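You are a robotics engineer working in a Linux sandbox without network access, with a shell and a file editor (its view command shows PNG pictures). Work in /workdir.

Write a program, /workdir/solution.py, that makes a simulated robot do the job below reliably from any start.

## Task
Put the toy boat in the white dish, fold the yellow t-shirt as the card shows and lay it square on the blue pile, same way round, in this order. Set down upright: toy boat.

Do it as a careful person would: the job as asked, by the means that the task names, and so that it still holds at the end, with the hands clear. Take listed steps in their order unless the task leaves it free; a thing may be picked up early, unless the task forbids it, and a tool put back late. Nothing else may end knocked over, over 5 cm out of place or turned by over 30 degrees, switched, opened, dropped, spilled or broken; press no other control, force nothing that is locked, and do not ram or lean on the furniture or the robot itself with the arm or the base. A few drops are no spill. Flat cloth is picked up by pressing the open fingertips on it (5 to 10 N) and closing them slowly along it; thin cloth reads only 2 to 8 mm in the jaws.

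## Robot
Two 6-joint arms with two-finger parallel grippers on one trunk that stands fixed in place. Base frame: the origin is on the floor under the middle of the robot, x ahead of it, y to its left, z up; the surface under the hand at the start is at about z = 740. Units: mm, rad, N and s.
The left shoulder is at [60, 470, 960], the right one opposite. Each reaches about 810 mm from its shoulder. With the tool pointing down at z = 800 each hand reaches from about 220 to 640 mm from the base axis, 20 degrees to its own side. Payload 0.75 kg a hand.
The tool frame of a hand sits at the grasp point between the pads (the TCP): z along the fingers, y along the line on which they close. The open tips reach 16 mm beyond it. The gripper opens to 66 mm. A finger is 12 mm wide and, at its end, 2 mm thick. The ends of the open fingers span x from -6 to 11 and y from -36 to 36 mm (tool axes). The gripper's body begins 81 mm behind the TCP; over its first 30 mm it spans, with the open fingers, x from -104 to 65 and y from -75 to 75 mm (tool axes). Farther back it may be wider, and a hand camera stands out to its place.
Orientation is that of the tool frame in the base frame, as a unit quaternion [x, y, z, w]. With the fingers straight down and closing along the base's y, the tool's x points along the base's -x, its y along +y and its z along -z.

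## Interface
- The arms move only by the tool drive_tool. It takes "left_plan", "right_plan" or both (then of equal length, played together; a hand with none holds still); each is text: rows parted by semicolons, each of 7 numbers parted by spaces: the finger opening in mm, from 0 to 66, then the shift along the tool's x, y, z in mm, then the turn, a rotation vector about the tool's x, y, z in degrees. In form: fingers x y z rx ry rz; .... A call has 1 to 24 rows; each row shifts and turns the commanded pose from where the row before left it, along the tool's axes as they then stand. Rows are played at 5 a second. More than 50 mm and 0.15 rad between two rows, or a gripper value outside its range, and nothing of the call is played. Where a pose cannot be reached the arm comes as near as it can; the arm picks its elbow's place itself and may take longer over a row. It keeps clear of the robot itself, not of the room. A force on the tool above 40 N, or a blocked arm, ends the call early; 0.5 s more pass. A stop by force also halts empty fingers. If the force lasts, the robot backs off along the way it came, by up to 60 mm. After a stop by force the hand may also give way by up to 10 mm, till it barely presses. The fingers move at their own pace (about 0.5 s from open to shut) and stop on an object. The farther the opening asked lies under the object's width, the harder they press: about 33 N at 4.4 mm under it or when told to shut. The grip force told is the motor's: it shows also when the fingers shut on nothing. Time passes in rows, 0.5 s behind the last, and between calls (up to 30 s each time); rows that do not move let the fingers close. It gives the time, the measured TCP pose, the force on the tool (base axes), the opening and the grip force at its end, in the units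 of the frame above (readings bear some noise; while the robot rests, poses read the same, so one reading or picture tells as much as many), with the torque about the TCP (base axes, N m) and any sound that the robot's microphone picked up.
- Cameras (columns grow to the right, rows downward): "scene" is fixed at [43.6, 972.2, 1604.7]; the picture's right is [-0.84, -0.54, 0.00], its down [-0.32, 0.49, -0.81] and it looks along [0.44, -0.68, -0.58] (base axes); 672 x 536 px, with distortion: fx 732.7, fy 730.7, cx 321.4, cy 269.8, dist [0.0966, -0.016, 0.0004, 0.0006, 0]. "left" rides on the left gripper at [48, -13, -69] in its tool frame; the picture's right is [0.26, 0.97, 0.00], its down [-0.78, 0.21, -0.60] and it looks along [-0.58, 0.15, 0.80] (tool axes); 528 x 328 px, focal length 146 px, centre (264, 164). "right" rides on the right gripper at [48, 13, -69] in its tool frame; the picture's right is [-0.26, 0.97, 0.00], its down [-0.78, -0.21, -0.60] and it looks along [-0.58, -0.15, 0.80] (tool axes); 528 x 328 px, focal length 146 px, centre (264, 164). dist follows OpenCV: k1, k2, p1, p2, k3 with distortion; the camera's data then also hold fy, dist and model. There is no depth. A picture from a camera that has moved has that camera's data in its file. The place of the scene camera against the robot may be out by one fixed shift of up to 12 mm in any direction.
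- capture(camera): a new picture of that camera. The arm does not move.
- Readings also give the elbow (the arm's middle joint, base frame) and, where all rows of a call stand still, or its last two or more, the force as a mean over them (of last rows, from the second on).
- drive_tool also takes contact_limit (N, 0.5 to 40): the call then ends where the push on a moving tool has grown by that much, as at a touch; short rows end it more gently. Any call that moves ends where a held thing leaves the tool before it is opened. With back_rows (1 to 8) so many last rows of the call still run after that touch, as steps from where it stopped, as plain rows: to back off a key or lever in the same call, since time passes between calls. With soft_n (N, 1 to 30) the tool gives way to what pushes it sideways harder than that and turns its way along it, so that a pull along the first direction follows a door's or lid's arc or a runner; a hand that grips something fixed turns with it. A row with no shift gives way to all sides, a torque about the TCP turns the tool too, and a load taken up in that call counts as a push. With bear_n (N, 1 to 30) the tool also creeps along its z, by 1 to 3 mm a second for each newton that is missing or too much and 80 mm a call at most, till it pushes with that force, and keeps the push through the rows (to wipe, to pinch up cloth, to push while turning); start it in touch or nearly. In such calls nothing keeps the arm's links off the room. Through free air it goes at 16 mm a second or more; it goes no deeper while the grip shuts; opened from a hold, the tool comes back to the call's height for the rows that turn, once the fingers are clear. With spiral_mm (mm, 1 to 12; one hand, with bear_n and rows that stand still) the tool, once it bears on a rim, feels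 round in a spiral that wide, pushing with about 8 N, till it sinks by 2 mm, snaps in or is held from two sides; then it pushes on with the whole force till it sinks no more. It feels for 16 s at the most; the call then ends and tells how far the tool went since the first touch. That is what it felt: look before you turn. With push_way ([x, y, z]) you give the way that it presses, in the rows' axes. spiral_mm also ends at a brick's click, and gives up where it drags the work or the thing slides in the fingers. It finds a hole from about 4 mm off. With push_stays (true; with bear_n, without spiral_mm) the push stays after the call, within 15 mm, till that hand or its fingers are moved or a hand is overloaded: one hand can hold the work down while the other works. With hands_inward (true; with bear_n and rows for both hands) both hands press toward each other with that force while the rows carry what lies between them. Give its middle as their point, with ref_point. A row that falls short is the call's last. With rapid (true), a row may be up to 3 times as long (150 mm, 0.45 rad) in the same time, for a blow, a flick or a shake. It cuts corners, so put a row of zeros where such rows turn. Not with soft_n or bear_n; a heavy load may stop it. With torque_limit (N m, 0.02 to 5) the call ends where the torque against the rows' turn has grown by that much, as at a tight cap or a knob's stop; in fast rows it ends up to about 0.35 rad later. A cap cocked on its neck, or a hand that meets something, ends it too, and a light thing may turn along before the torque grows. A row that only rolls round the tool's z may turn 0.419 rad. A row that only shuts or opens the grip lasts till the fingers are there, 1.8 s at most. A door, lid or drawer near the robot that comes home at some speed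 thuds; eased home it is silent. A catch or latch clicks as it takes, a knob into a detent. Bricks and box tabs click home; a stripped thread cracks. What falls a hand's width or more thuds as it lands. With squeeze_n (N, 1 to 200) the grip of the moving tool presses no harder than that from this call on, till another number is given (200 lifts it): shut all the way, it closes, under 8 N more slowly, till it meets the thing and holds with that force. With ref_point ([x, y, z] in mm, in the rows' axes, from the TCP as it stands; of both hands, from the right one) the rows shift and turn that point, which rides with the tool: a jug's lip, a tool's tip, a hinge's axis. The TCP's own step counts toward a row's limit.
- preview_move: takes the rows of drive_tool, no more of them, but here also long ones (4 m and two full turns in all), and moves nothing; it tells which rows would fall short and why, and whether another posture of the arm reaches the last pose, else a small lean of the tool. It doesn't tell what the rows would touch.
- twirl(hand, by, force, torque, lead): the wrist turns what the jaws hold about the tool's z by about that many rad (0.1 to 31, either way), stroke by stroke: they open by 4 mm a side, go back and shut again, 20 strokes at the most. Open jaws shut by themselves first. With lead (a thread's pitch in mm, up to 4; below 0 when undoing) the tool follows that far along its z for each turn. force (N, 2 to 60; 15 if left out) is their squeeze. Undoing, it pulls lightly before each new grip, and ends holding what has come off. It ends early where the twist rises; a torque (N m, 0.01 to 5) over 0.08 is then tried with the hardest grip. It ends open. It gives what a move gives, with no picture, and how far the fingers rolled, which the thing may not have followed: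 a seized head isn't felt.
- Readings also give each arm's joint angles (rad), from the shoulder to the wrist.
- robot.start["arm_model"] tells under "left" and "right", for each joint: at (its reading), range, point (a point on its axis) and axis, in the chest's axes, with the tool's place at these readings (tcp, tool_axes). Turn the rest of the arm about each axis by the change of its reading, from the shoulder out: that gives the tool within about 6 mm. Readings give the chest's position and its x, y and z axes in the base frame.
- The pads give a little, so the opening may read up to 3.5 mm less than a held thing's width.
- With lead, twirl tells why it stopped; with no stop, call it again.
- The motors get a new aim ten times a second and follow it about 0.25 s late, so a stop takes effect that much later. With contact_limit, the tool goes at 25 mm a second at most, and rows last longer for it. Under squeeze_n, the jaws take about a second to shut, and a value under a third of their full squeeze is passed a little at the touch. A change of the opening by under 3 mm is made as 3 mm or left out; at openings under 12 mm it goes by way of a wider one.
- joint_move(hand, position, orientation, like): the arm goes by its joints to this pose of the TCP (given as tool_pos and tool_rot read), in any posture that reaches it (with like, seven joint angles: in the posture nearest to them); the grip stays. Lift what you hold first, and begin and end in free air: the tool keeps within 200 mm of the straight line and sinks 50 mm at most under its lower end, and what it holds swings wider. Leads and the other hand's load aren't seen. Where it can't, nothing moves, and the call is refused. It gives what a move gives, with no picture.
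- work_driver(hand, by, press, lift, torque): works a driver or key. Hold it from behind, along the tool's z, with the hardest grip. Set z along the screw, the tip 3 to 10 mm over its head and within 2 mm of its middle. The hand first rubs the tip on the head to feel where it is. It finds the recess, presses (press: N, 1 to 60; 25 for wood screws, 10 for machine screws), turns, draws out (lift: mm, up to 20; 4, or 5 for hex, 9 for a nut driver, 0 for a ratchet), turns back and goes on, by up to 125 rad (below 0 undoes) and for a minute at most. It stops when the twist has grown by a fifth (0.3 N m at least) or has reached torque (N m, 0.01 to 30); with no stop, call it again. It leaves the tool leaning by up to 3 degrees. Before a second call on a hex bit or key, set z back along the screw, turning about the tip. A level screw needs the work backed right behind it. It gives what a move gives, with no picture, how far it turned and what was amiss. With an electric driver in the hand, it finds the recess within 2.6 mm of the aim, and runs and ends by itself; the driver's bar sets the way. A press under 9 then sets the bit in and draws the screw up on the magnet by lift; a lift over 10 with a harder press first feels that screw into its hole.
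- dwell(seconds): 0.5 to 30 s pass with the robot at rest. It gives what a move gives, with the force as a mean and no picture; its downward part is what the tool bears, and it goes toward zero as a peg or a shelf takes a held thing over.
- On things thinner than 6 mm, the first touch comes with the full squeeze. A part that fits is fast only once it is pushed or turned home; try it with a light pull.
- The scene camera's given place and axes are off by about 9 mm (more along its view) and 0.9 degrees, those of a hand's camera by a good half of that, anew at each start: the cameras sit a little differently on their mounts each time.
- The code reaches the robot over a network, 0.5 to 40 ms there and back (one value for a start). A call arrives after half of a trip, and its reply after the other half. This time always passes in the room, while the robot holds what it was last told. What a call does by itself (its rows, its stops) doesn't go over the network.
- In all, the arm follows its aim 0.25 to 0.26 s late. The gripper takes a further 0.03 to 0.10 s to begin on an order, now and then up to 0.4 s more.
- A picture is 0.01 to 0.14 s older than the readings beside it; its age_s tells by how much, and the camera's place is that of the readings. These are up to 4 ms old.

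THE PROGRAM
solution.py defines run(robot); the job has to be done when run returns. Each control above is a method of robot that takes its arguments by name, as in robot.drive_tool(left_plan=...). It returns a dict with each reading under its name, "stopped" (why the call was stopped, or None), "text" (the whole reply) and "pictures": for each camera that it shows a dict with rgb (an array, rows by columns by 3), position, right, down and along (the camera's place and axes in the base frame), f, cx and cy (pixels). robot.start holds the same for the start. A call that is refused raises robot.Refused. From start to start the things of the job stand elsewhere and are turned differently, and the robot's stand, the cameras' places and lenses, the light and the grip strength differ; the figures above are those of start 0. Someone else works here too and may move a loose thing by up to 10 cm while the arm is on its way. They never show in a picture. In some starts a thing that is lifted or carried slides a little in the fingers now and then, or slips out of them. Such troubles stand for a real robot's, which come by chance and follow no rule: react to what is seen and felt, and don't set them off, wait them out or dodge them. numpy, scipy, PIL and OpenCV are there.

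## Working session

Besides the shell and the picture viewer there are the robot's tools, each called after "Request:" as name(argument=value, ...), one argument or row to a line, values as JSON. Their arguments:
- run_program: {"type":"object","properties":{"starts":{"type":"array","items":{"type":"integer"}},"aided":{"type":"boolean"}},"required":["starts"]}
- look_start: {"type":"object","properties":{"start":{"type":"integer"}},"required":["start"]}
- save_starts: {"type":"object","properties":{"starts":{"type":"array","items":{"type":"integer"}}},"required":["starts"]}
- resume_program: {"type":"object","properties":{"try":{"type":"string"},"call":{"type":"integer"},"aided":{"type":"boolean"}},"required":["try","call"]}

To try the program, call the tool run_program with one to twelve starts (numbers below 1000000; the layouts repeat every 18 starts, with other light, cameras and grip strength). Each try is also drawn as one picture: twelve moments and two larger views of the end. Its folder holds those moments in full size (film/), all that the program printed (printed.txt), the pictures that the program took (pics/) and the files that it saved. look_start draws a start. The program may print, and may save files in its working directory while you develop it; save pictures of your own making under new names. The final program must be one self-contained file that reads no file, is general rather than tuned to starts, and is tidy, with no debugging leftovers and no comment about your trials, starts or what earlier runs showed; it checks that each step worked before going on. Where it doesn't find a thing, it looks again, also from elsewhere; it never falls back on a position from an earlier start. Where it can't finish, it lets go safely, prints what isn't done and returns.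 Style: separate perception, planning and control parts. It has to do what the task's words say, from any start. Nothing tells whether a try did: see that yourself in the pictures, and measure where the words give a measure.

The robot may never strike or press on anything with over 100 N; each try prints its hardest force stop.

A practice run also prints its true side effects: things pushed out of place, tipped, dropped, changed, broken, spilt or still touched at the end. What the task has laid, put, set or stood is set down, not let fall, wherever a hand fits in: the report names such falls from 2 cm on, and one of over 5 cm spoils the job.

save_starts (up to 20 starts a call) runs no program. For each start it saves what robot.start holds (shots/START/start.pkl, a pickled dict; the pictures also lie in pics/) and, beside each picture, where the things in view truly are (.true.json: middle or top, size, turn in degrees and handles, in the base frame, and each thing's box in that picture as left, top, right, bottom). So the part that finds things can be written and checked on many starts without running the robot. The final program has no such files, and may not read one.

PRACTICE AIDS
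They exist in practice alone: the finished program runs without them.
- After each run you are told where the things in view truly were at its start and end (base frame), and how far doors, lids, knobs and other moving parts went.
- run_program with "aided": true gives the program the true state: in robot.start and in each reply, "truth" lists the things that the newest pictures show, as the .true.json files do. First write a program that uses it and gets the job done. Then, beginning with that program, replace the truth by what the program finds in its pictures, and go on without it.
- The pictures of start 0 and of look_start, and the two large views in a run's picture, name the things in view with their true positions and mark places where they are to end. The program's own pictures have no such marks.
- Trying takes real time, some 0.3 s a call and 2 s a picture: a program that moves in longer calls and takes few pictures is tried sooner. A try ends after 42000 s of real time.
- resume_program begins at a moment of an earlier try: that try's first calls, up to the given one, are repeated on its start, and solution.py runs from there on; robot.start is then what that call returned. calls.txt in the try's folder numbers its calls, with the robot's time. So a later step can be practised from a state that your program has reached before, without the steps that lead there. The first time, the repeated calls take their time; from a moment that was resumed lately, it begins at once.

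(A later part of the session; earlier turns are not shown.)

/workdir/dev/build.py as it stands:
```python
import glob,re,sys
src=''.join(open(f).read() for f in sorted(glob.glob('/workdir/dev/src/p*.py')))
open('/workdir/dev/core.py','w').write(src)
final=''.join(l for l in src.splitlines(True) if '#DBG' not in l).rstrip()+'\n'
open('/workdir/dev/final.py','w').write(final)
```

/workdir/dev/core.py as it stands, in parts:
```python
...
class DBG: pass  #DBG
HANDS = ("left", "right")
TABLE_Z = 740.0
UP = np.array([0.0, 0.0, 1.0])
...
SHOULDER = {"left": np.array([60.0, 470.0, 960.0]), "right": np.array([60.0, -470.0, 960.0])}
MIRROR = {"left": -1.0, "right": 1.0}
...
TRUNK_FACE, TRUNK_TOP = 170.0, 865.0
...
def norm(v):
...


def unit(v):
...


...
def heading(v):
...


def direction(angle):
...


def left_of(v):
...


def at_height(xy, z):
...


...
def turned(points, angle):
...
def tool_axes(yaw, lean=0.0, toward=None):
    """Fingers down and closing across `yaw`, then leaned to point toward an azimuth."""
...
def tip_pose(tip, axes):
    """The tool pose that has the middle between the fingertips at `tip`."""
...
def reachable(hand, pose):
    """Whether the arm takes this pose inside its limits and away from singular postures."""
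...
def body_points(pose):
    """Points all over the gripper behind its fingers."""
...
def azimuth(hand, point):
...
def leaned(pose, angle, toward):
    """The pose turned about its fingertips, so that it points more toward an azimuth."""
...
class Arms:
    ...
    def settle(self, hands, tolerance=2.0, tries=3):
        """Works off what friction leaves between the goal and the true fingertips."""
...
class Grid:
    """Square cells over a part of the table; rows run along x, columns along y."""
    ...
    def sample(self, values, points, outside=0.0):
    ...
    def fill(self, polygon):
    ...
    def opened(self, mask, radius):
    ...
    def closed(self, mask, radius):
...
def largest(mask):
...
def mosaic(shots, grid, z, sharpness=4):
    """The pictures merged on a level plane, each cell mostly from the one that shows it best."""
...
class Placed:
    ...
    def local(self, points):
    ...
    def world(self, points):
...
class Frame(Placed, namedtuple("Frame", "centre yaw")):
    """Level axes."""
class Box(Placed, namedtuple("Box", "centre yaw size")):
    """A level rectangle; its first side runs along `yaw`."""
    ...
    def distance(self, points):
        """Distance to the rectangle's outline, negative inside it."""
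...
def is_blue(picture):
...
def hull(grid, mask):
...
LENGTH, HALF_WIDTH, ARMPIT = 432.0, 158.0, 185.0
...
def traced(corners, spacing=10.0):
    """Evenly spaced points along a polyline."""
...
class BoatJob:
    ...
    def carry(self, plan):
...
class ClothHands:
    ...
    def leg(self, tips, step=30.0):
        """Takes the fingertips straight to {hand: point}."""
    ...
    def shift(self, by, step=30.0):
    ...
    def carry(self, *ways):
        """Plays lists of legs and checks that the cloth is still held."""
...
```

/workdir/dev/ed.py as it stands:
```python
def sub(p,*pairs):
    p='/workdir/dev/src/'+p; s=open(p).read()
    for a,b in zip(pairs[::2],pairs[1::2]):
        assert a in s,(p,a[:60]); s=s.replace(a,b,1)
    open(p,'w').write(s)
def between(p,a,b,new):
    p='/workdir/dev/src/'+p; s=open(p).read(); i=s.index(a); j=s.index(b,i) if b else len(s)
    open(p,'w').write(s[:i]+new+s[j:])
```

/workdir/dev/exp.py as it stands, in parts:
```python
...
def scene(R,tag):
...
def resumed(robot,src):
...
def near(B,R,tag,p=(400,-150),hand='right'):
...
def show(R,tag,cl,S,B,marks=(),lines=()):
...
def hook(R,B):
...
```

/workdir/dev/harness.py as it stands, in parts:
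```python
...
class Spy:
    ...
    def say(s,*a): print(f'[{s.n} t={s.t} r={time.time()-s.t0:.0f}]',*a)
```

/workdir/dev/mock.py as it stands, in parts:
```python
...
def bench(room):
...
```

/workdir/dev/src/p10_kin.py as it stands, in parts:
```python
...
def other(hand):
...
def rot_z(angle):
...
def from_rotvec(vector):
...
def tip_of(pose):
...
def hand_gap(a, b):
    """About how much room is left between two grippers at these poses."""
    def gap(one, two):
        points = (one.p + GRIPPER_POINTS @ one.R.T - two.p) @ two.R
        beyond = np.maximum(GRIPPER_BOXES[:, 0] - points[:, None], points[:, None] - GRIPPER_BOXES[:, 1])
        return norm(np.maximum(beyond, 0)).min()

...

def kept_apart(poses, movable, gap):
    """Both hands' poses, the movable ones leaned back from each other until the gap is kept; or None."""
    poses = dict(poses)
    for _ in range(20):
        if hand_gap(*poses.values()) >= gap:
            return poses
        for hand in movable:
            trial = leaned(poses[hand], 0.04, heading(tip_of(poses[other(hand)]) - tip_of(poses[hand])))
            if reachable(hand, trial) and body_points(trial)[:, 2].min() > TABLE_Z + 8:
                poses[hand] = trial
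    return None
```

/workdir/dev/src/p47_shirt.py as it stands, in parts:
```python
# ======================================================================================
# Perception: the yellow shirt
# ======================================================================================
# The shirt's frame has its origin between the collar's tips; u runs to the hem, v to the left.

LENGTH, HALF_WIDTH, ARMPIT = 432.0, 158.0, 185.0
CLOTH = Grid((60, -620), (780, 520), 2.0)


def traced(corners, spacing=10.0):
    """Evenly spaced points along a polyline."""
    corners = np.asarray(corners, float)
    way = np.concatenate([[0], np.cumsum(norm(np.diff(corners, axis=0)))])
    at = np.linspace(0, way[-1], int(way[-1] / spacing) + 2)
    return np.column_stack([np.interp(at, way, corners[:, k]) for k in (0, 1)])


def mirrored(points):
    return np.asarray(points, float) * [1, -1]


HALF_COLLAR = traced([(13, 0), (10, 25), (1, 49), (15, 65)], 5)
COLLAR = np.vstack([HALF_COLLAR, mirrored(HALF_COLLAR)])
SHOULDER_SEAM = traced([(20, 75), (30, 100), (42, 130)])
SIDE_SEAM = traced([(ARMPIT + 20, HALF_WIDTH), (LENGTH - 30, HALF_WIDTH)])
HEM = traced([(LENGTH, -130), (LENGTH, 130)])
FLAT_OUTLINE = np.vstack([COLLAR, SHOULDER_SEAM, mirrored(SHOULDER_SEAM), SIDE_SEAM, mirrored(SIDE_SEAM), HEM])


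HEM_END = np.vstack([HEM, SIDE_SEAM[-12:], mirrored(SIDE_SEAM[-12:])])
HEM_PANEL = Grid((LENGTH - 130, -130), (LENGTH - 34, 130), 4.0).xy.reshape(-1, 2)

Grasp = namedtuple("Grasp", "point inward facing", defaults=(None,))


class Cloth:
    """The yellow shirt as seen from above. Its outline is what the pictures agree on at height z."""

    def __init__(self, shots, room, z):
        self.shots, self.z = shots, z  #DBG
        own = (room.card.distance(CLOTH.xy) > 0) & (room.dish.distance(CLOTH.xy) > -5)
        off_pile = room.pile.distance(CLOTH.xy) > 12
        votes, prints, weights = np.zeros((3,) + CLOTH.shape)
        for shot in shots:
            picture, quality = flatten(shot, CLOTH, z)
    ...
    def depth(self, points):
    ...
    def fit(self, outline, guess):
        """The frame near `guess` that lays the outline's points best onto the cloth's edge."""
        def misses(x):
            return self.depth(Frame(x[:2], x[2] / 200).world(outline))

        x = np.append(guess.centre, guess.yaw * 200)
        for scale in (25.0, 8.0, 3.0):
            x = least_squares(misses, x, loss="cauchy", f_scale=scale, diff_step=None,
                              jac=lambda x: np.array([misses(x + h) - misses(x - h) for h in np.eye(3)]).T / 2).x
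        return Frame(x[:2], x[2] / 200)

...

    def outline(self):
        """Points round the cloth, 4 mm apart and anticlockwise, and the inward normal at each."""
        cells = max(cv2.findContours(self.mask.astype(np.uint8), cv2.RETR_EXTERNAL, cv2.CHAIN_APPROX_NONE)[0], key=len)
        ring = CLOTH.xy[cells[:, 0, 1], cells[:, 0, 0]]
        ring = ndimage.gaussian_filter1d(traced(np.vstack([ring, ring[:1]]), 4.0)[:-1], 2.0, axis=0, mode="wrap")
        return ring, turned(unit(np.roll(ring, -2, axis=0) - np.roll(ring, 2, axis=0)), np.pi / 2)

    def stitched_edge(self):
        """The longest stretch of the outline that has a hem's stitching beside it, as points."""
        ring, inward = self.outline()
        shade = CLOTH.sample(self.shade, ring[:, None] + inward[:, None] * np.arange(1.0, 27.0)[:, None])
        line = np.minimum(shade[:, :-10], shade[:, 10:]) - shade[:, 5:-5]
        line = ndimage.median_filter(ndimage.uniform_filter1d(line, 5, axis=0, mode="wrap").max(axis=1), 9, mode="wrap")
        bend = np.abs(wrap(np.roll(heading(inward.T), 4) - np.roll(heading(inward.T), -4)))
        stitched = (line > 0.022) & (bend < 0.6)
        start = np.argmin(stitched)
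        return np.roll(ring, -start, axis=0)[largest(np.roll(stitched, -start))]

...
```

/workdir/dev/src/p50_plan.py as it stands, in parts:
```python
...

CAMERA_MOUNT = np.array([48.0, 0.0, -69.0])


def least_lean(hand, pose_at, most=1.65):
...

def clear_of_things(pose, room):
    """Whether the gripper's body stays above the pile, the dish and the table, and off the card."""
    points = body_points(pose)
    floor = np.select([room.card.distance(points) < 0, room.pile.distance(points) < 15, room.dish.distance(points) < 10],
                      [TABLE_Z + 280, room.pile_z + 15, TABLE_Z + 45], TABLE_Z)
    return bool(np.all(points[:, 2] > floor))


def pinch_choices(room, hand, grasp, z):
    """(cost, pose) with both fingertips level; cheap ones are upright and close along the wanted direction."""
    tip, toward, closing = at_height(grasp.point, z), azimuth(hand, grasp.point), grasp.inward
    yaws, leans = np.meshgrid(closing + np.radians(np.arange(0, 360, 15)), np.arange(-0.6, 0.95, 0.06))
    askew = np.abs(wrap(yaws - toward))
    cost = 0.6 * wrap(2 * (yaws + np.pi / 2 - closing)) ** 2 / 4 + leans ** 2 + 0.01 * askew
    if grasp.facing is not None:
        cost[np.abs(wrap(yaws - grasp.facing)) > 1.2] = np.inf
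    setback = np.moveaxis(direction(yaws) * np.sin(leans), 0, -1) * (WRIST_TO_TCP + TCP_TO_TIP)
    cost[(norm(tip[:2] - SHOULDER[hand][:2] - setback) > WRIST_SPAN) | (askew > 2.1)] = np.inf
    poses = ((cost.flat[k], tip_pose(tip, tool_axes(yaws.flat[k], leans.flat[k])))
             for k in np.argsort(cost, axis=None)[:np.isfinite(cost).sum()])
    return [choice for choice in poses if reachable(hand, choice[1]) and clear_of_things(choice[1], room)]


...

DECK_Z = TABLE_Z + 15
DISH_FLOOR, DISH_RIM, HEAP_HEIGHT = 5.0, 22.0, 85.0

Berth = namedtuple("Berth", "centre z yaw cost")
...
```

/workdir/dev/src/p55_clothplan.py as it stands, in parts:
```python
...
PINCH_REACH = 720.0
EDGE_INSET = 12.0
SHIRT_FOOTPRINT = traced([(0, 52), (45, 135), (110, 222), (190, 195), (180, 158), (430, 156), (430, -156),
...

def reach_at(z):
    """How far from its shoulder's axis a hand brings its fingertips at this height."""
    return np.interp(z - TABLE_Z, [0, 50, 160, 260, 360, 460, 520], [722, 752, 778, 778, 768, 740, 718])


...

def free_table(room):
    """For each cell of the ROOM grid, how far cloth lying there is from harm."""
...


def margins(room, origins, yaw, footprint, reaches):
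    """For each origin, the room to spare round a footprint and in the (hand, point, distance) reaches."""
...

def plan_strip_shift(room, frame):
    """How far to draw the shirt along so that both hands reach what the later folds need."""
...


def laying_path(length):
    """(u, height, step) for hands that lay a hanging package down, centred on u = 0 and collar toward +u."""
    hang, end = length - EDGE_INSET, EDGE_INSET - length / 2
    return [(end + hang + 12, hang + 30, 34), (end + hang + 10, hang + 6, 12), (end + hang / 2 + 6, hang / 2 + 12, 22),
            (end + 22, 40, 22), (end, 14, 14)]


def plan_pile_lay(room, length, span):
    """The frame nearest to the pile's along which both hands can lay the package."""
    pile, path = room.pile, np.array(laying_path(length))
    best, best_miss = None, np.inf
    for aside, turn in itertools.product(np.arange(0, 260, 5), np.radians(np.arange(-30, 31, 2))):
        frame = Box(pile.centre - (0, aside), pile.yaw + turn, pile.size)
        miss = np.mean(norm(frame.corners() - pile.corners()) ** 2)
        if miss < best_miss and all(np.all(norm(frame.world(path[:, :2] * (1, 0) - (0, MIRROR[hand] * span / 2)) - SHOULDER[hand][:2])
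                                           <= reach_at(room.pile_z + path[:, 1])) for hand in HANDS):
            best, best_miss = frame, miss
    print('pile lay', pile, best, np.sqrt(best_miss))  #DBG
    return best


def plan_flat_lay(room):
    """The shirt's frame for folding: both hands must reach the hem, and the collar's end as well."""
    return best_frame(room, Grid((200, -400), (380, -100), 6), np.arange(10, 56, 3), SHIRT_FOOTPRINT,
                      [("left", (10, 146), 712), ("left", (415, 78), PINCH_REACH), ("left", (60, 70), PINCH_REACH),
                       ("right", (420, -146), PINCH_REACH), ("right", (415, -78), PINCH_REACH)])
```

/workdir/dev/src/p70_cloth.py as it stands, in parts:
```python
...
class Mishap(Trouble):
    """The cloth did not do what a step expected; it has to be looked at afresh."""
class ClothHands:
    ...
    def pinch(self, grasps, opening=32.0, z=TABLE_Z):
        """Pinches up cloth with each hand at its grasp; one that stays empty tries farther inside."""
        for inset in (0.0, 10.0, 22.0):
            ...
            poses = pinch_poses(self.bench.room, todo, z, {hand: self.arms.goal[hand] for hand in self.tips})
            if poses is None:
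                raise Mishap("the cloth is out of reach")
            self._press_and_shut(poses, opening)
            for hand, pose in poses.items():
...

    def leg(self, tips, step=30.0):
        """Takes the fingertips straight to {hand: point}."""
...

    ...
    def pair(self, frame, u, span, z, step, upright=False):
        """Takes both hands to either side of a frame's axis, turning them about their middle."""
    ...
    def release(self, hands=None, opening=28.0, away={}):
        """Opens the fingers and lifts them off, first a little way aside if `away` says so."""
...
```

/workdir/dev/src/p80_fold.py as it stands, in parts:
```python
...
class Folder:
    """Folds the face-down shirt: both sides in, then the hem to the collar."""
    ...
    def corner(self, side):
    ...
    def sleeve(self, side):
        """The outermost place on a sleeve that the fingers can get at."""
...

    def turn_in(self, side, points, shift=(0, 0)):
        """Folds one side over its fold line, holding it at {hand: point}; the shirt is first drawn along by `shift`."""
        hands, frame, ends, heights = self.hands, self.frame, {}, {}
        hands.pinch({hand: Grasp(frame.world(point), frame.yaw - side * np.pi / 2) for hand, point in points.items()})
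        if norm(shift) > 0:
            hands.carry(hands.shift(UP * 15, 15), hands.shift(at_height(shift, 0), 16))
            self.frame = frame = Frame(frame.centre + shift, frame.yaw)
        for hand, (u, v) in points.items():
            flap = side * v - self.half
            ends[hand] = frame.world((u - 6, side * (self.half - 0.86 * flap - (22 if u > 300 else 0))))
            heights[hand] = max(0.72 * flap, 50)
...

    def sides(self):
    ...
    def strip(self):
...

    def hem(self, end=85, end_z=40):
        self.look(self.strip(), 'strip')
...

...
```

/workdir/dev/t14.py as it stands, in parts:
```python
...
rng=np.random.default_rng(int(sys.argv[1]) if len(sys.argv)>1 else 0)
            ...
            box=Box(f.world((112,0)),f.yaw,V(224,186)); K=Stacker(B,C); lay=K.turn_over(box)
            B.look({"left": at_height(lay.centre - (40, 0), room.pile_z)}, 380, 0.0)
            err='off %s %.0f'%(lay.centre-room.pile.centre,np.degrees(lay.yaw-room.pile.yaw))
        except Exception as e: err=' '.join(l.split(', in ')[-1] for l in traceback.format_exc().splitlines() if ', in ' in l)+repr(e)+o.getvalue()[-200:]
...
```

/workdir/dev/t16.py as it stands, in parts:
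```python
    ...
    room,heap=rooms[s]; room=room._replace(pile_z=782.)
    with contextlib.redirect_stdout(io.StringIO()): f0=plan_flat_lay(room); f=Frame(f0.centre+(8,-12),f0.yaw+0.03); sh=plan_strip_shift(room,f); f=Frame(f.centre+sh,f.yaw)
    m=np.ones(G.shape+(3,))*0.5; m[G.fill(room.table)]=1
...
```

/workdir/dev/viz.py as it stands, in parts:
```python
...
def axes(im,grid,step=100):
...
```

View /tmp/m.png

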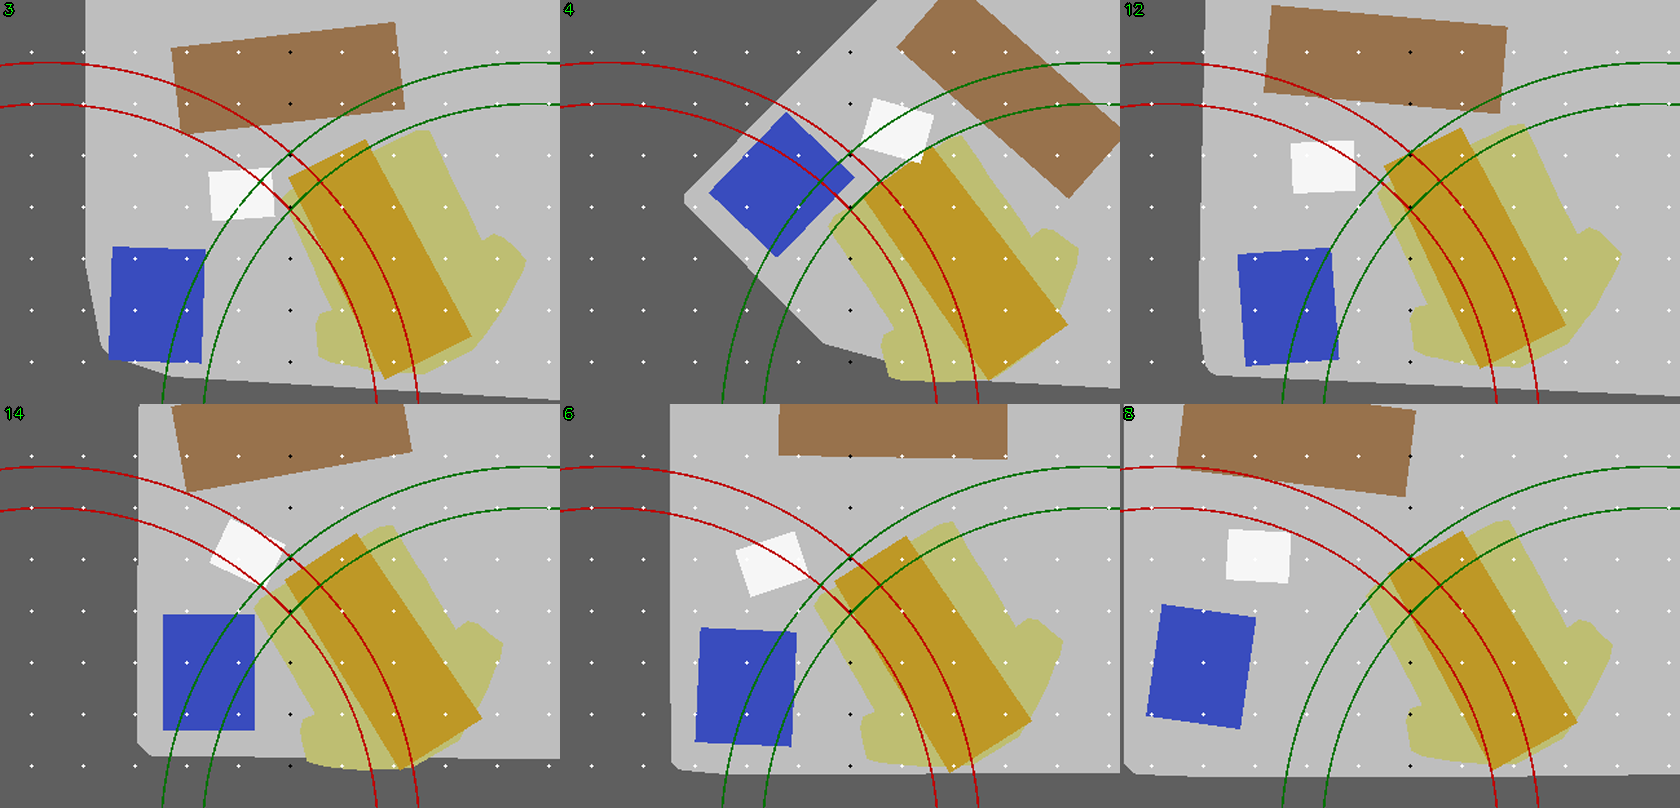

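```bash
cd /workdir/dev; python3 - <<'E'
from ed import *
between('p50_plan.py','def clear_of_things','def pinch_choices','''def headroom(pose, room):
    """How far the gripper's body stays above the table, the pile, the dish with the boat, and the leaning card."""
    points = body_points(pose)
    card_face = TABLE_Z + 3 * (room.card.local(points)[:, 0] + room.card.size[0] / 2)
    in_dish = room.dish.distance(points)
    floor = np.select([room.card.distance(points) < 0, room.pile.distance(points) < 8, in_dish < -15, in_dish < 8],
                      [card_face, room.pile_z, TABLE_Z + BOAT_TOP, TABLE_Z + DISH_RIM], TABLE_Z)
    return (points[:, 2] - floor).min()


''')
sub('p50_plan.py','''    poses = ((cost.flat[k], tip_pose(tip, tool_axes(yaws.flat[k], leans.flat[k])))
             for k in np.argsort(cost, axis=None)[:np.isfinite(cost).sum()])
    return [choice for choice in poses if reachable(hand, choice[1]) and clear_of_things(choice[1], room)]
''','''    choices = []
    for k in np.flatnonzero(np.isfinite(cost)):
        pose = tip_pose(tip, tool_axes(yaws.flat[k], leans.flat[k]))
        clear = headroom(pose, room) if reachable(hand, pose) else 0.0
        if clear > 2:
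            choices.append((cost.flat[k] + 0.05 * max(16 - clear, 0), pose))
    return sorted(choices, key=lambda choice: choice[0])
''',
'CAMERA_MOUNT = np.array([48.0, 0.0, -69.0])\n','CAMERA_MOUNT = np.array([48.0, 0.0, -69.0])\nDISH_FLOOR, DISH_RIM, BOAT_TOP, HEAP_HEIGHT = 5.0, 22.0, 41.0, 85.0\n',
'DECK_Z = TABLE_Z + 15\nDISH_FLOOR, DISH_RIM, HEAP_HEIGHT = 5.0, 22.0, 85.0\n','DECK_Z = TABLE_Z + 15\n')
E
python3 build.py; python3 t15.py
```

```text
0 [ 238. -242.] 30 [ 0. 20.] pile 211 reach [675, 687] ['27 26 gap 68 -105/48 30/48', '32 26 gap 75 -105/44 30/48']
1 [ 238. -242.] 30 [ 0. 20.] pile 209 reach [675, 687] ['26 26 gap 59 -105/44 30/48', '33 26 gap 66 -105/41 30/48']
2 [ 238. -276.] 33 [ 0. 10.] pile 139 reach [676, 673] ['22 37 gap 72 -90/48 45/48', '25 34 gap 55 -90/44 0/24']
3 [ 208. -266.] 27 [ 0. 50.] pile 225 reach [692, 644] ['none [0, 65]', '1 65 gap 42 -45/37 59/48']
4 [ 218. -344.] 36 [ 10. -10.] pile 54 reach [689, 623] ['4 84 gap 23 -60/44 30/37', '6 82 gap 37 -60/44 30/34']
5 [ 238. -242.] 30 [ 0. 20.] pile 227 reach [675, 687] ['22 26 gap 34 -90/37 30/48', '31 26 gap 67 -90/44 30/48']
6 [ 238. -272.] 33 [ 0. 20.] pile 131 reach [673, 675] ['18 32 gap 42 -90/41 30/48', '19 32 gap 50 -90/37 30/48']
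7 [ 238. -242.] 30 [ 0. 20.] pile 250 reach [675, 687] ['28 26 gap 59 -90/48 30/48', '35 26 gap 75 -90/48 30/48']
8 [ 238. -242.] 30 [ 0. 20.] pile 285 reach [675, 687] ['28 26 gap 59 -90/48 30/48', '35 26 gap 75 -90/48 30/48']
9 [ 238. -242.] 30 [ 0. 20.] pile 216 reach [675, 687] ['24 26 gap 42 -90/41 30/48', '31 26 gap 58 -90/41 30/48']
10 [ 238. -242.] 30 [ 0. 20.] pile 211 reach [675, 687] ['28 26 gap 59 -90/48 30/48', '35 26 gap 75 -90/48 30/48']
11 [ 238. -298.] 36 [0. 0.] pile 230 reach [669, 664] ['23 47 gap 34 -105/27 45/48', '27 48 gap 42 -74/41 14/34']
12 [ 230. -218.] 27 [10. 50.] pile 194 reach [675, 688] ['19 21 gap 15 -60/41 29/37', '22 23 gap 26 -45/48 29/44']
13 [ 238. -242.] 30 [ 0. 20.] pile 195 reach [675, 687] ['25 26 gap 59 -90/48 30/48', '31 26 gap 58 -90/41 30/48']
14 [ 242. -292.] 33 [10.  0.] pile 100 reach [690, 668] ['none [0, 43]', 'none [0, 42]']
15 [ 238. -242.] 30 [ 0. 20.] pile 243 reach [675, 687] ['24 26 gap 42 -90/41 30/48', '31 26 gap 66 -105/41 30/48']
16 [ 232. -276.] 33 [ 0. 10.] pile 208 reach [672, 668] ['22 43 gap 32 -60/48 30/34', '27 43 gap 42 -75/41 14/41']
17 [ 238. -242.] 30 [ 0. 20.] pile 223 reach [675, 687] ['26 26 gap 59 -105/44 30/48', '33 26 gap 66 -105/41 30/48']
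```

```bash
cd /workdir/dev; python3 - <<'E'
from ed import *
between('p55_clothplan.py','def plan_strip_shift','def laying_path','''def plan_strip(room, frame):
    """Where to draw the shirt by its left side, so that both hands reach what the later folds need."""
    footprint = traced([(15, 55), (45, 85), (430, 90), (440, 0), (430, -100), (45, -85), (15, -55)], 30)
    reaches = [("left", (420, 70), 672), ("left", (80, 70), 735), ("right", (420, -70), 700), ("right", (210, -72), 700)]
    shifts = Grid((-40, 0), (40, 120), 5).xy.reshape(-1, 2)
    best, best_score = frame, -np.inf
    for turn in np.radians(np.arange(-6, 9, 2)):
        pulls = shifts[(np.abs(shifts[:, 0]) <= 10 + shifts[:, 1]) & (shifts[:, 1] + turn * LENGTH >= 0)]
        origins = frame.world(pulls)
        score = (np.minimum(margins(room, origins, frame.yaw + turn, footprint, reaches), 0)
                 - np.maximum(235 - origins[:, 0], 0) / 3 - 0.15 * norm(pulls) - 40 * abs(turn))
        if score.max() > best_score:
            best, best_score = Frame(origins[score.argmax()], frame.yaw + turn), score.max()
    return best


''')
sub('p80_fold.py','def turn_in(self, side, points, shift=(0, 0)):','def turn_in(self, side, points, onto=None):',
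"the shirt is first drawn along by `shift`.","the shirt is first drawn `onto` a new frame.",
'''        if norm(shift) > 0:
            hands.carry(hands.shift(UP * 15, 15), hands.shift(at_height(shift, 0), 16))
            self.frame = frame = Frame(frame.centre + shift, frame.yaw)
''','''        if onto is not None:
            self.frame = frame = onto
            hands.carry(hands.leg({hand: at_height(frame.world(point), TABLE_Z + 15) for hand, point in points.items()}, 16))
''','plan_strip_shift(','plan_strip(','(22 if u > 300 else 0)','(15 if u > 300 else 0)')
s=open('t15.py').read().replace("sh=plan_strip_shift(room,f); f=Frame(f.centre+sh,f.yaw)","g=plan_strip(room,f); sh=np.append(f.local(g.centre),np.degrees(g.yaw-f.yaw)); f=g"); open('t15.py','w').write(s)
s=open('t16.py').read().replace("sh=plan_strip_shift(room,f); f=Frame(f.centre+sh,f.yaw)","f=plan_strip(room,f)"); open('t16.py','w').write(s)
E
python3 build.py; python3 t15.py
```

```text
0 [ 235.5 -257.7] 32 [-0.  5.  2.] pile 210 reach [669, 679] ['32 30 gap 59 -89/48 29/48', '37 30 gap 75 -105/44 29/48']
1 [ 235.5 -257.7] 32 [-0.  5.  2.] pile 206 reach [669, 679] ['32 30 gap 59 -89/48 29/48', '38 30 gap 86 -120/48 29/48']
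2 [ 238. -286.] 35 [0. 0. 2.] pile 134 reach [668, 669] ['25 41 gap 63 -90/44 44/48', '27 40 gap 66 -105/41 29/48']
3 [ 219.2 -304.8] 35 [15.  5.  8.] pile 205 reach [668, 643] ['17 63 gap 27 -59/44 45/48', '20 62 gap 46 -60/48 30/27']
4 [ 205.1 -329.9] 44 [0. 5. 8.] pile 55 reach [611, 623] ['60 89 gap 33 -60/48 44/44', '69 84 gap 46 -90/30 44/48']
5 [ 235.5 -257.7] 32 [-0.  5.  2.] pile 225 reach [669, 679] ['30 30 gap 51 -89/44 29/48', '37 30 gap 75 -89/48 29/48']
6 [ 238. -292.] 35 [0. 0. 2.] pile 131 reach [672, 666] ['21 44 gap 27 -74/41 14/30', '21 43 gap 57 -105/30 44/48']
7 [ 235.5 -257.7] 32 [-0.  5.  2.] pile 250 reach [669, 679] ['32 30 gap 59 -89/48 29/48', '40 30 gap 86 -120/48 29/48']
8 [ 235.5 -257.7] 32 [-0.  5.  2.] pile 286 reach [669, 679] ['32 30 gap 59 -89/48 29/48', '40 30 gap 86 -120/48 29/48']
9 [ 235.5 -257.7] 32 [-0.  5.  2.] pile 214 reach [669, 679] ['28 30 gap 51 -105/41 29/48', '35 30 gap 58 -89/41 29/48']
10 [ 235.5 -257.7] 32 [-0.  5.  2.] pile 210 reach [669, 679] ['32 30 gap 59 -89/48 29/48', '40 30 gap 86 -120/48 29/48']
11 [ 238. -298.] 36 [0. 0. 0.] pile 230 reach [669, 664] ['23 47 gap 34 -105/27 45/48', '27 48 gap 42 -74/41 14/34']
12 [ 233.4 -250.1] 31 [20. 10.  4.] pile 189 reach [670, 680] ['22 30 gap 34 -105/34 29/48', '31 30 gap 45 -75/41 29/48']
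13 [ 235.5 -257.7] 32 [-0.  5.  2.] pile 191 reach [669, 679] ['30 30 gap 51 -89/44 29/48', '37 30 gap 75 -89/48 29/48']
14 [ 236.2 -289.3] 35 [5. 0. 2.] pile 79 reach [669, 666] ['1 43 gap 2 -74/24 44/48', '4 44 gap 6 -90/24 14/37']
15 [ 235.5 -257.7] 32 [-0.  5.  2.] pile 240 reach [669, 679] ['30 30 gap 51 -89/44 29/48', '37 30 gap 75 -89/48 29/48']
16 [ 236.2 -283.3] 35 [5. 0. 2.] pile 203 reach [665, 669] ['26 40 gap 32 -60/48 29/30', '31 39 gap 43 -74/41 29/44']
17 [ 235.5 -257.7] 32 [-0.  5.  2.] pile 223 reach [669, 679] ['32 30 gap 59 -89/48 29/48', '40 30 gap 86 -120/48 29/48']
```

```bash
cd /workdir/dev; python3 - <<'E'
from ed import *
between('p55_clothplan.py','def reach_at','def free_table','''def spare_reach(hand, tips):
    """How much farther from its shoulder the hand could bring its fingertips; less so close to the trunk."""
    tips = np.asarray(tips)
    most = np.interp(tips[..., 2] - TABLE_Z, [0, 50, 160, 260, 360, 460, 520], [722, 752, 778, 778, 768, 740, 718])
    cramped = np.maximum(280 - tips[..., 0], 0) * (tips[..., 2] < TRUNK_TOP)
    return most - 0.5 * cramped - norm(tips[..., :2] - SHOULDER[hand][:2])


def shift_into_reach(tips):
    """The same small shift added to all of {hand: point}, so that the hands get there."""
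    shift = np.zeros(3)
    for _ in range(20):
        for hand, tip in tips.items():
            shift[:2] += direction(azimuth(hand, tip + shift)) * min(spare_reach(hand, tip + shift), 0)
            shift[0] += max(215 - (tip + shift)[0], 0) * (tip[2] < TRUNK_TOP + 20)
    return {hand: tip + shift for hand, tip in tips.items()}


''')
between('p55_clothplan.py','def laying_path','def plan_flat_lay','''def laying_path(length):
    """(u, height, step) for hands that lay a hanging package down, centred on u = 0 and collar toward +u."""
    first, last = length / 2 - 12, 28 - length / 2
    return np.array([(first, length + 20, 34), (first - 4, length - 8, 12), ((first + last) / 2, length / 2 + 4, 22),
                     (last + 16, 42, 22), (last, 14, 14)])


def plan_pile_lay(room, length, span):
    """The frame nearest to the pile's along which both hands can lay the package."""
    pile, path = room.pile, laying_path(length)
    best, best_miss = None, np.inf
    for aside, turn in itertools.product(np.arange(0, 260, 5), np.radians(np.arange(-30, 31, 2))):
        frame = Box(pile.centre - (0, aside), pile.yaw + turn, pile.size)
        miss = np.mean(norm(frame.corners() - pile.corners()) ** 2)
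        if miss < best_miss and all(
                spare_reach(hand, np.column_stack([frame.world(path[:, :2] * (1, 0) - (0, MIRROR[hand] * span / 2)),
                                                   room.pile_z + path[:, 1]])).min() >= 0 for hand in HANDS):
            best, best_miss = frame, miss
    print('pile lay', pile, best, np.sqrt(best_miss))  #DBG
    return best


def dragged(package, point, pull):
    """Where a flat thing ends up that is drawn along by one point (given in its own axes)."""
    gyration = (package.size ** 2).sum() / 12
    for _ in range(10):
        lever = left_of(turned(point, package.yaw))
        turn = lever @ pull / 10 / (gyration + lever @ lever)
        package = Box(package.centre + pull / 10 - lever * turn, package.yaw + turn, package.size)
    return package


def misplacement(package, pile):
    """How far the package's corners are at most from where they would be if it lay square on the pile."""
    return np.abs(pile.local(package.corners()) - pile.local(pile._replace(size=package.size).corners())).max()


def plan_nudge(package, pile):
    """(grasp, pull) near the package's rim that draws it best onto the pile, or None."""
    inner = Box(np.zeros(2), 0.0, package.size - 2 * NUDGE_INSET).corners()
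    best, best_miss = None, misplacement(package, pile) - 3
    for start, end in zip(inner, np.roll(inner, 1, axis=0)):
        along = package.yaw + heading(end - start)
        for point in np.linspace(start, end, 12)[2:-2]:
            grasp, pull = Grasp(package.world(point), along), pile.world(point) - package.world(point)
            miss = misplacement(dragged(package, point, pull), pile)
            trails = unit(pull) @ unit(grasp.point - package.centre) > (0.6 if norm(pull) > 30 else -0.1)
            if miss < best_miss and trails and pile.distance(grasp.point) < -8:
                best, best_miss = (grasp, pull), miss
    return best


''')
sub('p55_clothplan.py','EDGE_INSET = 12.0','EDGE_INSET, NUDGE_INSET = 12.0, 20.0')
between('p47_shirt.py','    def outline(self):','    def stitched_edge','')
sub('p47_shirt.py','self.outline()','outline_of(self.mask)','''class Cloth:
''','''def outline_of(mask):
    """Points round a mask on the CLOTH grid, 4 mm apart and anticlockwise, and the inward normal at each."""
    cells = max(cv2.findContours(mask.astype(np.uint8), cv2.RETR_EXTERNAL, cv2.CHAIN_APPROX_NONE)[0], key=len)
    ring = CLOTH.xy[cells[:, 0, 1], cells[:, 0, 0]]
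    ring = ndimage.gaussian_filter1d(traced(np.vstack([ring, ring[:1]]), 4.0)[:-1], 2.0, axis=0, mode="wrap")
    return ring, turned(unit(np.roll(ring, -2, axis=0) - np.roll(ring, 2, axis=0)), np.pi / 2)


def folded_box(mask, yaw):
    """The rectangle that the edges of a folded shirt follow, with its first side about along `yaw`."""
    ring, inward = outline_of(CLOTH.fill(hull(CLOTH, CLOTH.opened(mask, 6))))
    yaw += np.angle(np.exp(4j * (heading(inward.T) - yaw)).sum()) / 4
    low, high = np.percentile(turned(ring, -yaw), [7, 93], axis=0)
    return Box(turned((low + high) / 2, yaw), yaw, high - low)


def blue_mask(shots, z):
    picture, quality = mosaic(shots, CLOTH, z)
    return CLOTH.opened(is_blue(picture) & (quality > 0), 2)


def pile_under(pile, blue, cover):
    """The pile's box, moved as little as it takes to hold the blue that shows and to lie under the rest."""
    cover = CLOTH.fill(hull(CLOTH, cover))
    shown = CLOTH.xy[CLOTH.opened(blue & ~cover & (pile.distance(CLOTH.xy) < 110), 4)][::20]
    either = CLOTH.depth(CLOTH.closed(blue | cover, 8))
    rim = np.array([(u, v) for u in (-1, -0.5, 0, 0.5) for v in (-1, 1)] + [(1, 0)]) * (pile.size / 2 - 8)

    def box(x):
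        return Box(pile.centre + x[:2], pile.yaw + x[2] / 100, pile.size)

    def misses(x):
        return np.concatenate([np.maximum(box(x).distance(shown) - 5, 0),
                               np.minimum(CLOTH.sample(either, box(x).world(rim), -100.0), 0), 0.2 * x])

    return box(least_squares(misses, np.zeros(3), jac=slopes(misses)).x)


def slopes(function):
    """The Jacobian of a function that is only smooth over whole millimetres."""
    return lambda x: np.array([function(x + h) - function(x - h) for h in np.eye(len(x))]).T / 2


class Cloth:
''','''f_scale=scale, diff_step=None,
                              jac=lambda x: np.array([misses(x + h) - misses(x - h) for h in np.eye(3)]).T / 2).x''','f_scale=scale, jac=slopes(misses)).x')
sub('p70_cloth.py','''            if poses is None:
                raise Mishap("the cloth is out of reach")
''','''            if poses is None and len(todo) == 2:
                return self._pinch_in_turn(grasps, opening)
            if poses is None:
                raise Mishap("the cloth is out of reach")
''','''    def leg(self''','''    def _pinch_in_turn(self, grasps, opening):
        """For grasps close together: the right hand takes hold first, then leans out of the left one's way."""
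        self.pinch({"right": grasps["right"]}, opening)
        toward = heading(grasps["left"].point - grasps["right"].point)
        self.axes["right"] = leaned(self.arms.goal["right"], 0.55, toward).R
        self.carry(self.shift(UP * 20, 15))
        self.pinch({"left": grasps["left"]}, opening)

    def leg(self''')
between('p80_fold.py','    def hem(self',None,'''    def hem(self):
        """Rolls the hem's half over the collar's, low and taut so that it lies down smooth."""
        self.look(self.strip(), 'strip')
        hands, frame = self.hands, self.frame
        corners = {"left": self.corner(1), "right": self.corner(-1)}
        print('hem', corners)  #DBG
        hands.pinch({"left": Grasp(frame.world(corners["left"]), frame.yaw + np.pi, frame.yaw - 1.2),
                     "right": Grasp(frame.world(corners["right"]), frame.yaw + np.pi / 2, frame.yaw)}, 36)
        start, middle = np.mean(list(corners.values()), axis=0)
        frame, span = Frame(frame.world((0, middle)), frame.yaw), hands.span()
        hands.carry(*(hands.pair(frame, u, span, TABLE_Z + height, step) for u, height, step in
                      ((start - 15, 30, 15), (start - 70, 80, 25), (265, 112, 25), (190, 112, 25), (120, 72, 20), (76, 38, 12))))
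        DBG.scene('hemdown')  #DBG
        hands.release(opening=24, away=dict.fromkeys(HANDS, turned((-8, 0), frame.yaw)))

    def package(self, tag='package'):
        shots = self.bench.look({"right": at_height(self.frame.world((70, 0)), TABLE_Z)}, 400, self.frame.yaw)
        self.cloth = Cloth(shots, self.bench.room, TABLE_Z + 18)
        box = folded_box(self.cloth.mask, self.frame.yaw)
        print('package', box)  #DBG
        DBG.show(tag, self.cloth, [], [traced(np.vstack([box.corners(), box.corners()[:1]]))])  #DBG
        return box


''')
open('src/p85_stack.py','w').write('''# ======================================================================================
# The job: onto the pile
# ======================================================================================

class Stacker:
    """Turns the folded shirt over onto the pile and squares it there."""

    def __init__(self, bench, hands):
        self.bench, self.hands = bench, hands

    def view(self, box):
        target = at_height(box.world((-40, 0)), self.bench.room.pile_z)
        return self.bench.look({"left": target}, 390, box.yaw)

    def find_pile(self):
        """Measures the pile from straight above, just before it is covered."""
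        room = self.bench.room
        pile = room.pile
        for _ in range(3):
            blue = largest(blue_mask(self.view(pile), room.pile_z - 6))
            seen, pile = pile, folded_box(blue, pile.yaw)
            print('pile', pile)  #DBG
            if norm(seen.centre - pile.centre) < 20:
                break
        self.bench.room = room._replace(pile=pile)

    def turn_over(self, package):
        """Lifts the package by its fold, and lays it collar first so that its underside comes up."""
        hands, length, top = self.hands, package.size[0], self.bench.room.pile_z
        edge, half = length / 2 - EDGE_INSET, package.size[1] / 2 - 22
        hands.pinch({hand: Grasp(package.world((edge, -MIRROR[hand] * half)), package.yaw + np.pi, package.yaw + MIRROR[hand] * np.pi / 2)
                     for hand in HANDS}, 48)
        span = hands.span() + 10
        lay = plan_pile_lay(self.bench.room, length, span)
        lay = lay._replace(centre=lay.centre + getattr(DBG, 'aside', 0))  #DBG
        hands.carry(*(hands.pair(package, u, span, z, step) for u, z, step in
                      ((edge - 10, TABLE_Z + 50, 17), (0, TABLE_Z + length - 20, 25), (-30, top + length + 20, 22))))
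        over, *down = laying_path(length)
        hands.carry(hands.pair(lay, over[0], span, top + over[1], over[2]))
        DBG.scene('over')  #DBG
        hands.carry(*(hands.pair(lay, u, span, top + height, step) for u, height, step in down))
        hands.arms.settle(HANDS, 5.0, 1)
        print('laid', *[(hands.arms.tip(h) - hands.tips[h], hands.arms.opening[h]) for h in HANDS])  #DBG
        hands.release(opening=44, away=dict.fromkeys(HANDS, turned((-6, 0), lay.yaw)))
        return lay

    def look(self, near, tag='pile'):
        """The package's box; the pile's is brought up to date from the blue that shows round it."""
        room, shots = self.bench.room, self.view(near)
        cloth = Cloth(shots, room, room.pile_z + 20)
        box = folded_box(cloth.mask, near.yaw)
        pile = pile_under(room.pile, blue_mask(shots, room.pile_z - 6), Cloth(shots, room, room.pile_z - 6).mask)
        self.bench.room = room._replace(pile=pile)
        print('on pile', box, pile, 'off', pile.local(box.centre), round(np.degrees(box.yaw - pile.yaw), 1), round(misplacement(box, pile), 1))  #DBG
        DBG.show(tag, cloth, [], [traced(np.vstack([b.corners(), b.corners()[:1]])) for b in (box, pile)])  #DBG
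        return box

    def nudge(self, grasp, pull):
        """Draws the package along by a pinch near its rim, and smooths that pleat out again."""
        hands, top = self.hands, self.bench.room.pile_z
        print('nudge', grasp, pull)  #DBG
        hands.pinch({"left": grasp}, 36, top)
        hands.carry(hands.shift(UP * 22, 12), hands.shift(at_height(pull, 0), 12))
        hands.arms.settle(["left"], tries=2)
        hands.carry(hands.shift(-UP * 14, 8))
        hands.release(opening=44)

    def square(self, near):
        package = self.look(near)
        for _ in range(4):
            nudge = plan_nudge(package, self.bench.room.pile)
            if nudge is None or misplacement(package, self.bench.room.pile) < SQUARE_ENOUGH:
                break
            self.nudge(*nudge)
            package = self.look(self.bench.room.pile)
        return package


SQUARE_ENOUGH = 11.0


''')
s=open('t14.py').read().replace("B.look({\"left\": at_height(lay.centre - (40, 0), room.pile_z)}, 380, 0.0)","""K.view(lay); pk=Box(lay.centre+rng.normal(0,6,2),lay.yaw+rng.normal(0,.05),V(224,186)); ms=[round(misplacement(pk,room.pile))]
            for _ in range(3):
                n=plan_nudge(pk,room.pile)
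                if n is None or ms[-1]<11: break
                K.nudge(*n); pk=dragged(pk,pk.local(n[0].point),n[1]); K.view(room.pile); ms.append(round(misplacement(pk,room.pile)))""").replace("err='off %s %.0f'%(lay.centre-room.pile.centre,np.degrees(lay.yaw-room.pile.yaw))","err='off %s %.0f %s'%(lay.centre-room.pile.centre,np.degrees(lay.yaw-room.pile.yaw),ms)")
open('t14.py','w').write(s)
E
grep -n "reach_at" src/*; python3 build.py; python3 t14.py 0 | cut -c1-260
```

```text
0 [ 239.  -263.1] 31 t 113 held 40 near 15 2.3 off [  0. -15.] -8 [32, 0]
1 [ 248.4 -254.4] 29 t 100 held 37 near 14 1.7 off [0. 0.] 0 [8]
2 [ 219.4 -287.8] 31 t 98 held 36 near 16 1.4 off [0. 0.] 0 [6]
3 [ 211.3 -307.7] 26 t 44 held 11 near 16 1.1 <module> sides turn_in carry move _interpolate _feasibleOutOfReach("a move would leave the arms' reach")array([-0. ,  0. ,  3.4]), 176, 28) ('left', 3.0, 0, array([518.7,   2.9, 740. ]), array([-0. ,  0. ,  3.4]), 
UNREACHABLE {'right': (array([201.5, -63.8, 755. ]), array([-0.5,  0. , -0.9]))}

4 [ 218.9 -339.3] 36 t 43 held 11 near 39 0.9 <module> sides turn_in carry move _interpolate _feasibleOutOfReach("a move would leave the arms' reach")), array([-0. ,  0. ,  3.4]), 6, 34) ('left', 3.0, 0, array([469.8,  18.9, 740. ]), array([-0. ,  0. ,  3.4]),
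UNREACHABLE {'right': (array([174.1, -77.7, 755. ]), array([-0.6, -0.1, -0.8]))}

5 [ 245.2 -261.2] 28 t 114 held 40 near 14 1.4 off [  0. -15.] -6 [29, 1]
6 [ 229.9 -293.7] 32 t 98 held 36 near 16 1.3 off [0. 0.] 0 [5]
7 [ 232.8 -263. ] 31 t 114 held 41 near 15 1.5 off [  0. -80.] -2 [87, 4]
8 [ 248.8 -255.7] 30 t 115 held 42 near 15 1.4 off [   0. -115.] -8 [110, 1]
9 [ 252.4 -251.5] 30 t 113 held 40 near 14 1.4 off [  0. -15.] -4 [19, 1]
10 [ 227.7 -258.8] 30 t 114 held 40 near 14 1.3 off [  0. -20.] -6 [44, 1]
11 [ 234.5 -307.4] 39 t 113 held 40 near 17 1.3 off [  0. -15.] -4 [23, 0]
12 [ 232.7 -257.4] 28 t 113 held 40 near 14 1.3 off [0. 0.] 0 [16, 0]
13 [ 246.  -266.9] 33 t 112 held 39 near 16 1.4 off [0. 0.] 0 [12, 0]
14 [ 232.4 -276. ] 33 t 98 held 36 near 14 1.2 off [0. 0.] 0 [9]
15 [ 227.8 -257. ] 31 t 114 held 41 near 15 1.4 off [  0. -45.] 0 [57, 2]
16 [ 229.7 -273.4] 32 t 99 held 36 near 14 1.3 off [ 0. -5.] -2 [6]
17 [ 239.3 -266.7] 27 t 113 held 40 near 15 1.3 off [  0. -25.] -10 [35, 4]
```

```bash
cd /workdir/dev; python3 - <<'E'
from ed import *
sub('p55_clothplan.py','def plan_strip(room, frame):','def plan_strip(room, frame, sleeve):',
'''- 0.15 * norm(pulls) - 40 * abs(turn))
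''','''- 0.15 * norm(pulls) - 40 * abs(turn))
        score[(origins + turned(sleeve, frame.yaw + turn))[:, 0] < min(212, frame.world(sleeve)[0] - 0.1)] = -np.inf
''')
sub('p80_fold.py','''        self.turn_in(1, {"right": self.sleeve(1), "left": self.corner(1)}, plan_strip(self.bench.room, self.frame))''',
'''        sleeve = self.sleeve(1)
        self.turn_in(1, {"right": sleeve, "left": self.corner(1)}, plan_strip(self.bench.room, self.frame, sleeve))''')
E
python3 build.py; (python3 t14.py 0 | cut -c1-200 | grep -v " off " & python3 t14.py 1 | cut -c1-260| grep -v " off "; wait); python3 t14.py 2 | cut -c1-260| grep -v " off "
cd ..; cat > solution.py <<'E'
import sys; sys.path.insert(0,'/workdir/dev')
from exp import *
def run(robot):
    R,B,C=resumed(robot,'022_start7'); hook(R,B); B.room=B.room._replace(pile_z=782.)
    try:
        F=Folder(B,C,plan_flat_lay(B.room)); F.sides(); F.hem(); box=F.package()
        K=Stacker(B,C); K.find_pile(); lay=K.turn_over(box); K.square(lay); DBG.scene('laid'); stereo(R,B)
    except Exception: traceback.print_exc(file=sys.stdout)
    R.say('end')
E
cat >> dev/exp.py <<'E'
def stereo(R,B,tag='st'):
    p=B.room.pile; S=[]
    for u,v,dyaw in ((-70,60,0),(-70,-60,0),(0,0,0),(-110,0,0)):
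        S+=B.look({'left':at_height(p.world((u,v)),800.)},290,p.yaw+dyaw)
    show(R,tag,None,S,B); R.say('pile',R.truth.get('folded blue t-shirt'))
E
```

```text
4 [ 215.2 -333.2] 34 t 45 held 12 near 23 1.2 <module> sides turn_in carry move _interpolate _feasibleOutOfReach('a move would make the hands meet'). , -0. ,  3.4]), -11, 34) ('left', 3.0, 0, array([4
HANDS MEET {'right': array([223.2, -95.3, 785.6]), 'left': array([476.1,  25.7, 772.7])}

4 [ 186.3 -349.1] 35 t 44 held 12 near 14 1.2 <module> sides turn_in carry move _interpolate _feasibleOutOfReach('a move would make the hands meet')ray([0. , 0. , 3.4]), 5, 34) ('left', 3.0, 0, array([442.3,   4.9, 740. ]), array([-0. , -0. ,  3.4]), 65, 10)
HANDS MEET {'right': array([224.7, -93.7, 781. ]), 'left': array([448.2,  13.2, 772.7])}

9 [ 231.5 -256.1] 29 t 63 held 17 near 16 1.6 <module> hem carry move _interpolate _feasibleOutOfReach('a move would make the hands meet') , 3.4]), -59, 31) ('right', 3.0, 0, array([ 627.5, -100.4,  740. ]), array([-0. ,  0. ,  3.4]), 31, 24)
HANDS MEET {'left': array([ 261.8, -158.7,  778. ]), 'right': array([ 332.3, -276.8,  778. ])}
```

```bash
cd /workdir/dev; python3 - <<'E'
from ed import *
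between('p10_kin.py','def kept_apart',None,'''def kept_apart(poses, movable, gap):
    """Both hands' poses, the movable ones turned about their fingertips until the gap is kept; or None."""
    poses = dict(poses)
    turns = [from_rotvec(0.05 * unit(axis)) for axis in itertools.product((-1, 0, 1), (-1, 0, 1), (0,)) if any(axis)]
    for _ in range(25):
        if hand_gap(*poses.values()) >= gap:
            return poses
        for hand in movable:
            trials = [tip_pose(tip_of(poses[hand]), turn @ poses[hand].R) for turn in turns + [rot_z(0.1), rot_z(-0.1)]]
            trials = [trial for trial in trials if reachable(hand, trial) and body_points(trial)[:, 2].min() > TABLE_Z + 8]
            poses[hand] = max(trials, key=lambda trial: hand_gap(trial, poses[other(hand)]), default=poses[hand])
    return None


''')
sub('p10_kin.py','return norm(np.maximum(beyond, 0)).min()','return (norm(np.maximum(beyond, 0)) + np.minimum(beyond.max(axis=-1), 0)).min()')
E
python3 build.py; (python3 t14.py 0 | cut -c1-200 | grep -v " off " & python3 t14.py 1 | cut -c1-260| grep -v " off "; wait); (python3 t14.py 3 | cut -c1-200 | grep -v " off " & python3 t14.py 2 | cut -c1-260; wait)
```

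```text
4 [ 186.3 -349.1] 35 t 64 held 18 near 16 1.5 <module> hem carry move _interpolate _feasibleOutOfReach("a move would leave the arms' reach")y([ 0. , -0. ,  3.4]), -25, 38) ('right', 3.0, 0, array([ 571.2, -148. ,  740. ]), array([ 0. , -0. ,  3.4]), 50, 7)
UNREACHABLE {'left': (array([ 215. , -224.6,  778. ]), array([ 0.6, -0.3, -0.8]))}

0 [ 239.5 -266.2] 29 t 113 held 40 near 14 1.7 off [  0. -15.] -8 [23, 0]
1 [ 235.4 -255.8] 30 t 100 held 36 near 14 1.6 off [0. 0.] 0 [7]
2 [ 235.4 -292.3] 34 t 99 held 36 near 15 1.6 off [0. 0.] 0 [7]
3 [ 209.  -323.1] 28 t 102 held 38 near 16 1.7 off [0. 0.] 0 [4]
4 [ 199.9 -327.7] 39 t 121 held 49 near 12 2.4 off [0. 0.] 0 [23, 1]
5 [ 244.7 -261. ] 32 t 113 held 40 near 14 1.7 off [  0. -15.] -6 [24, 1]
6 [ 236.6 -285.1] 31 t 112 held 40 near 14 1.7 off [0. 0.] 0 [12, 4]
7 [ 231.9 -270.6] 29 t 114 held 41 near 14 1.7 off [  0. -80.] -2 [81, 2]
8 [ 223. -253.] 31 t 115 held 42 near 15 1.8 off [   0. -115.] -8 [123, 6]
9 [ 238.7 -254. ] 34 t 113 held 40 near 15 1.8 off [  0. -15.] -4 [29, 1]
10 [ 243.2 -263.6] 29 t 114 held 40 near 15 1.7 off [  0. -20.] -6 [35, 3]
11 [ 225.8 -317.5] 38 t 113 held 40 near 15 1.7 off [  0. -15.] -4 [14, 1]
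12 [ 214.1 -264.2] 27 t 112 held 39 near 17 1.8 off [0. 0.] 0 [17, 0]
13 [ 240.8 -258.7] 29 t 99 held 36 near 14 1.7 off [0. 0.] 0 [5]
14 [ 225.9 -293.1] 31 t 112 held 40 near 14 1.6 off [0. 0.] 0 [12, 0]
15 [ 249.4 -267.3] 30 t 114 held 41 near 17 1.7 off [  0. -45.] 0 [47, 0]
16 [ 228.5 -291.6] 32 t 113 held 40 near 15 1.7 off [ 0. -5.] -2 [19, 0]
17 [ 241.2 -254.7] 31 t 113 held 40 near 14 1.7 off [  0. -25.] -10 [49, 7]
```

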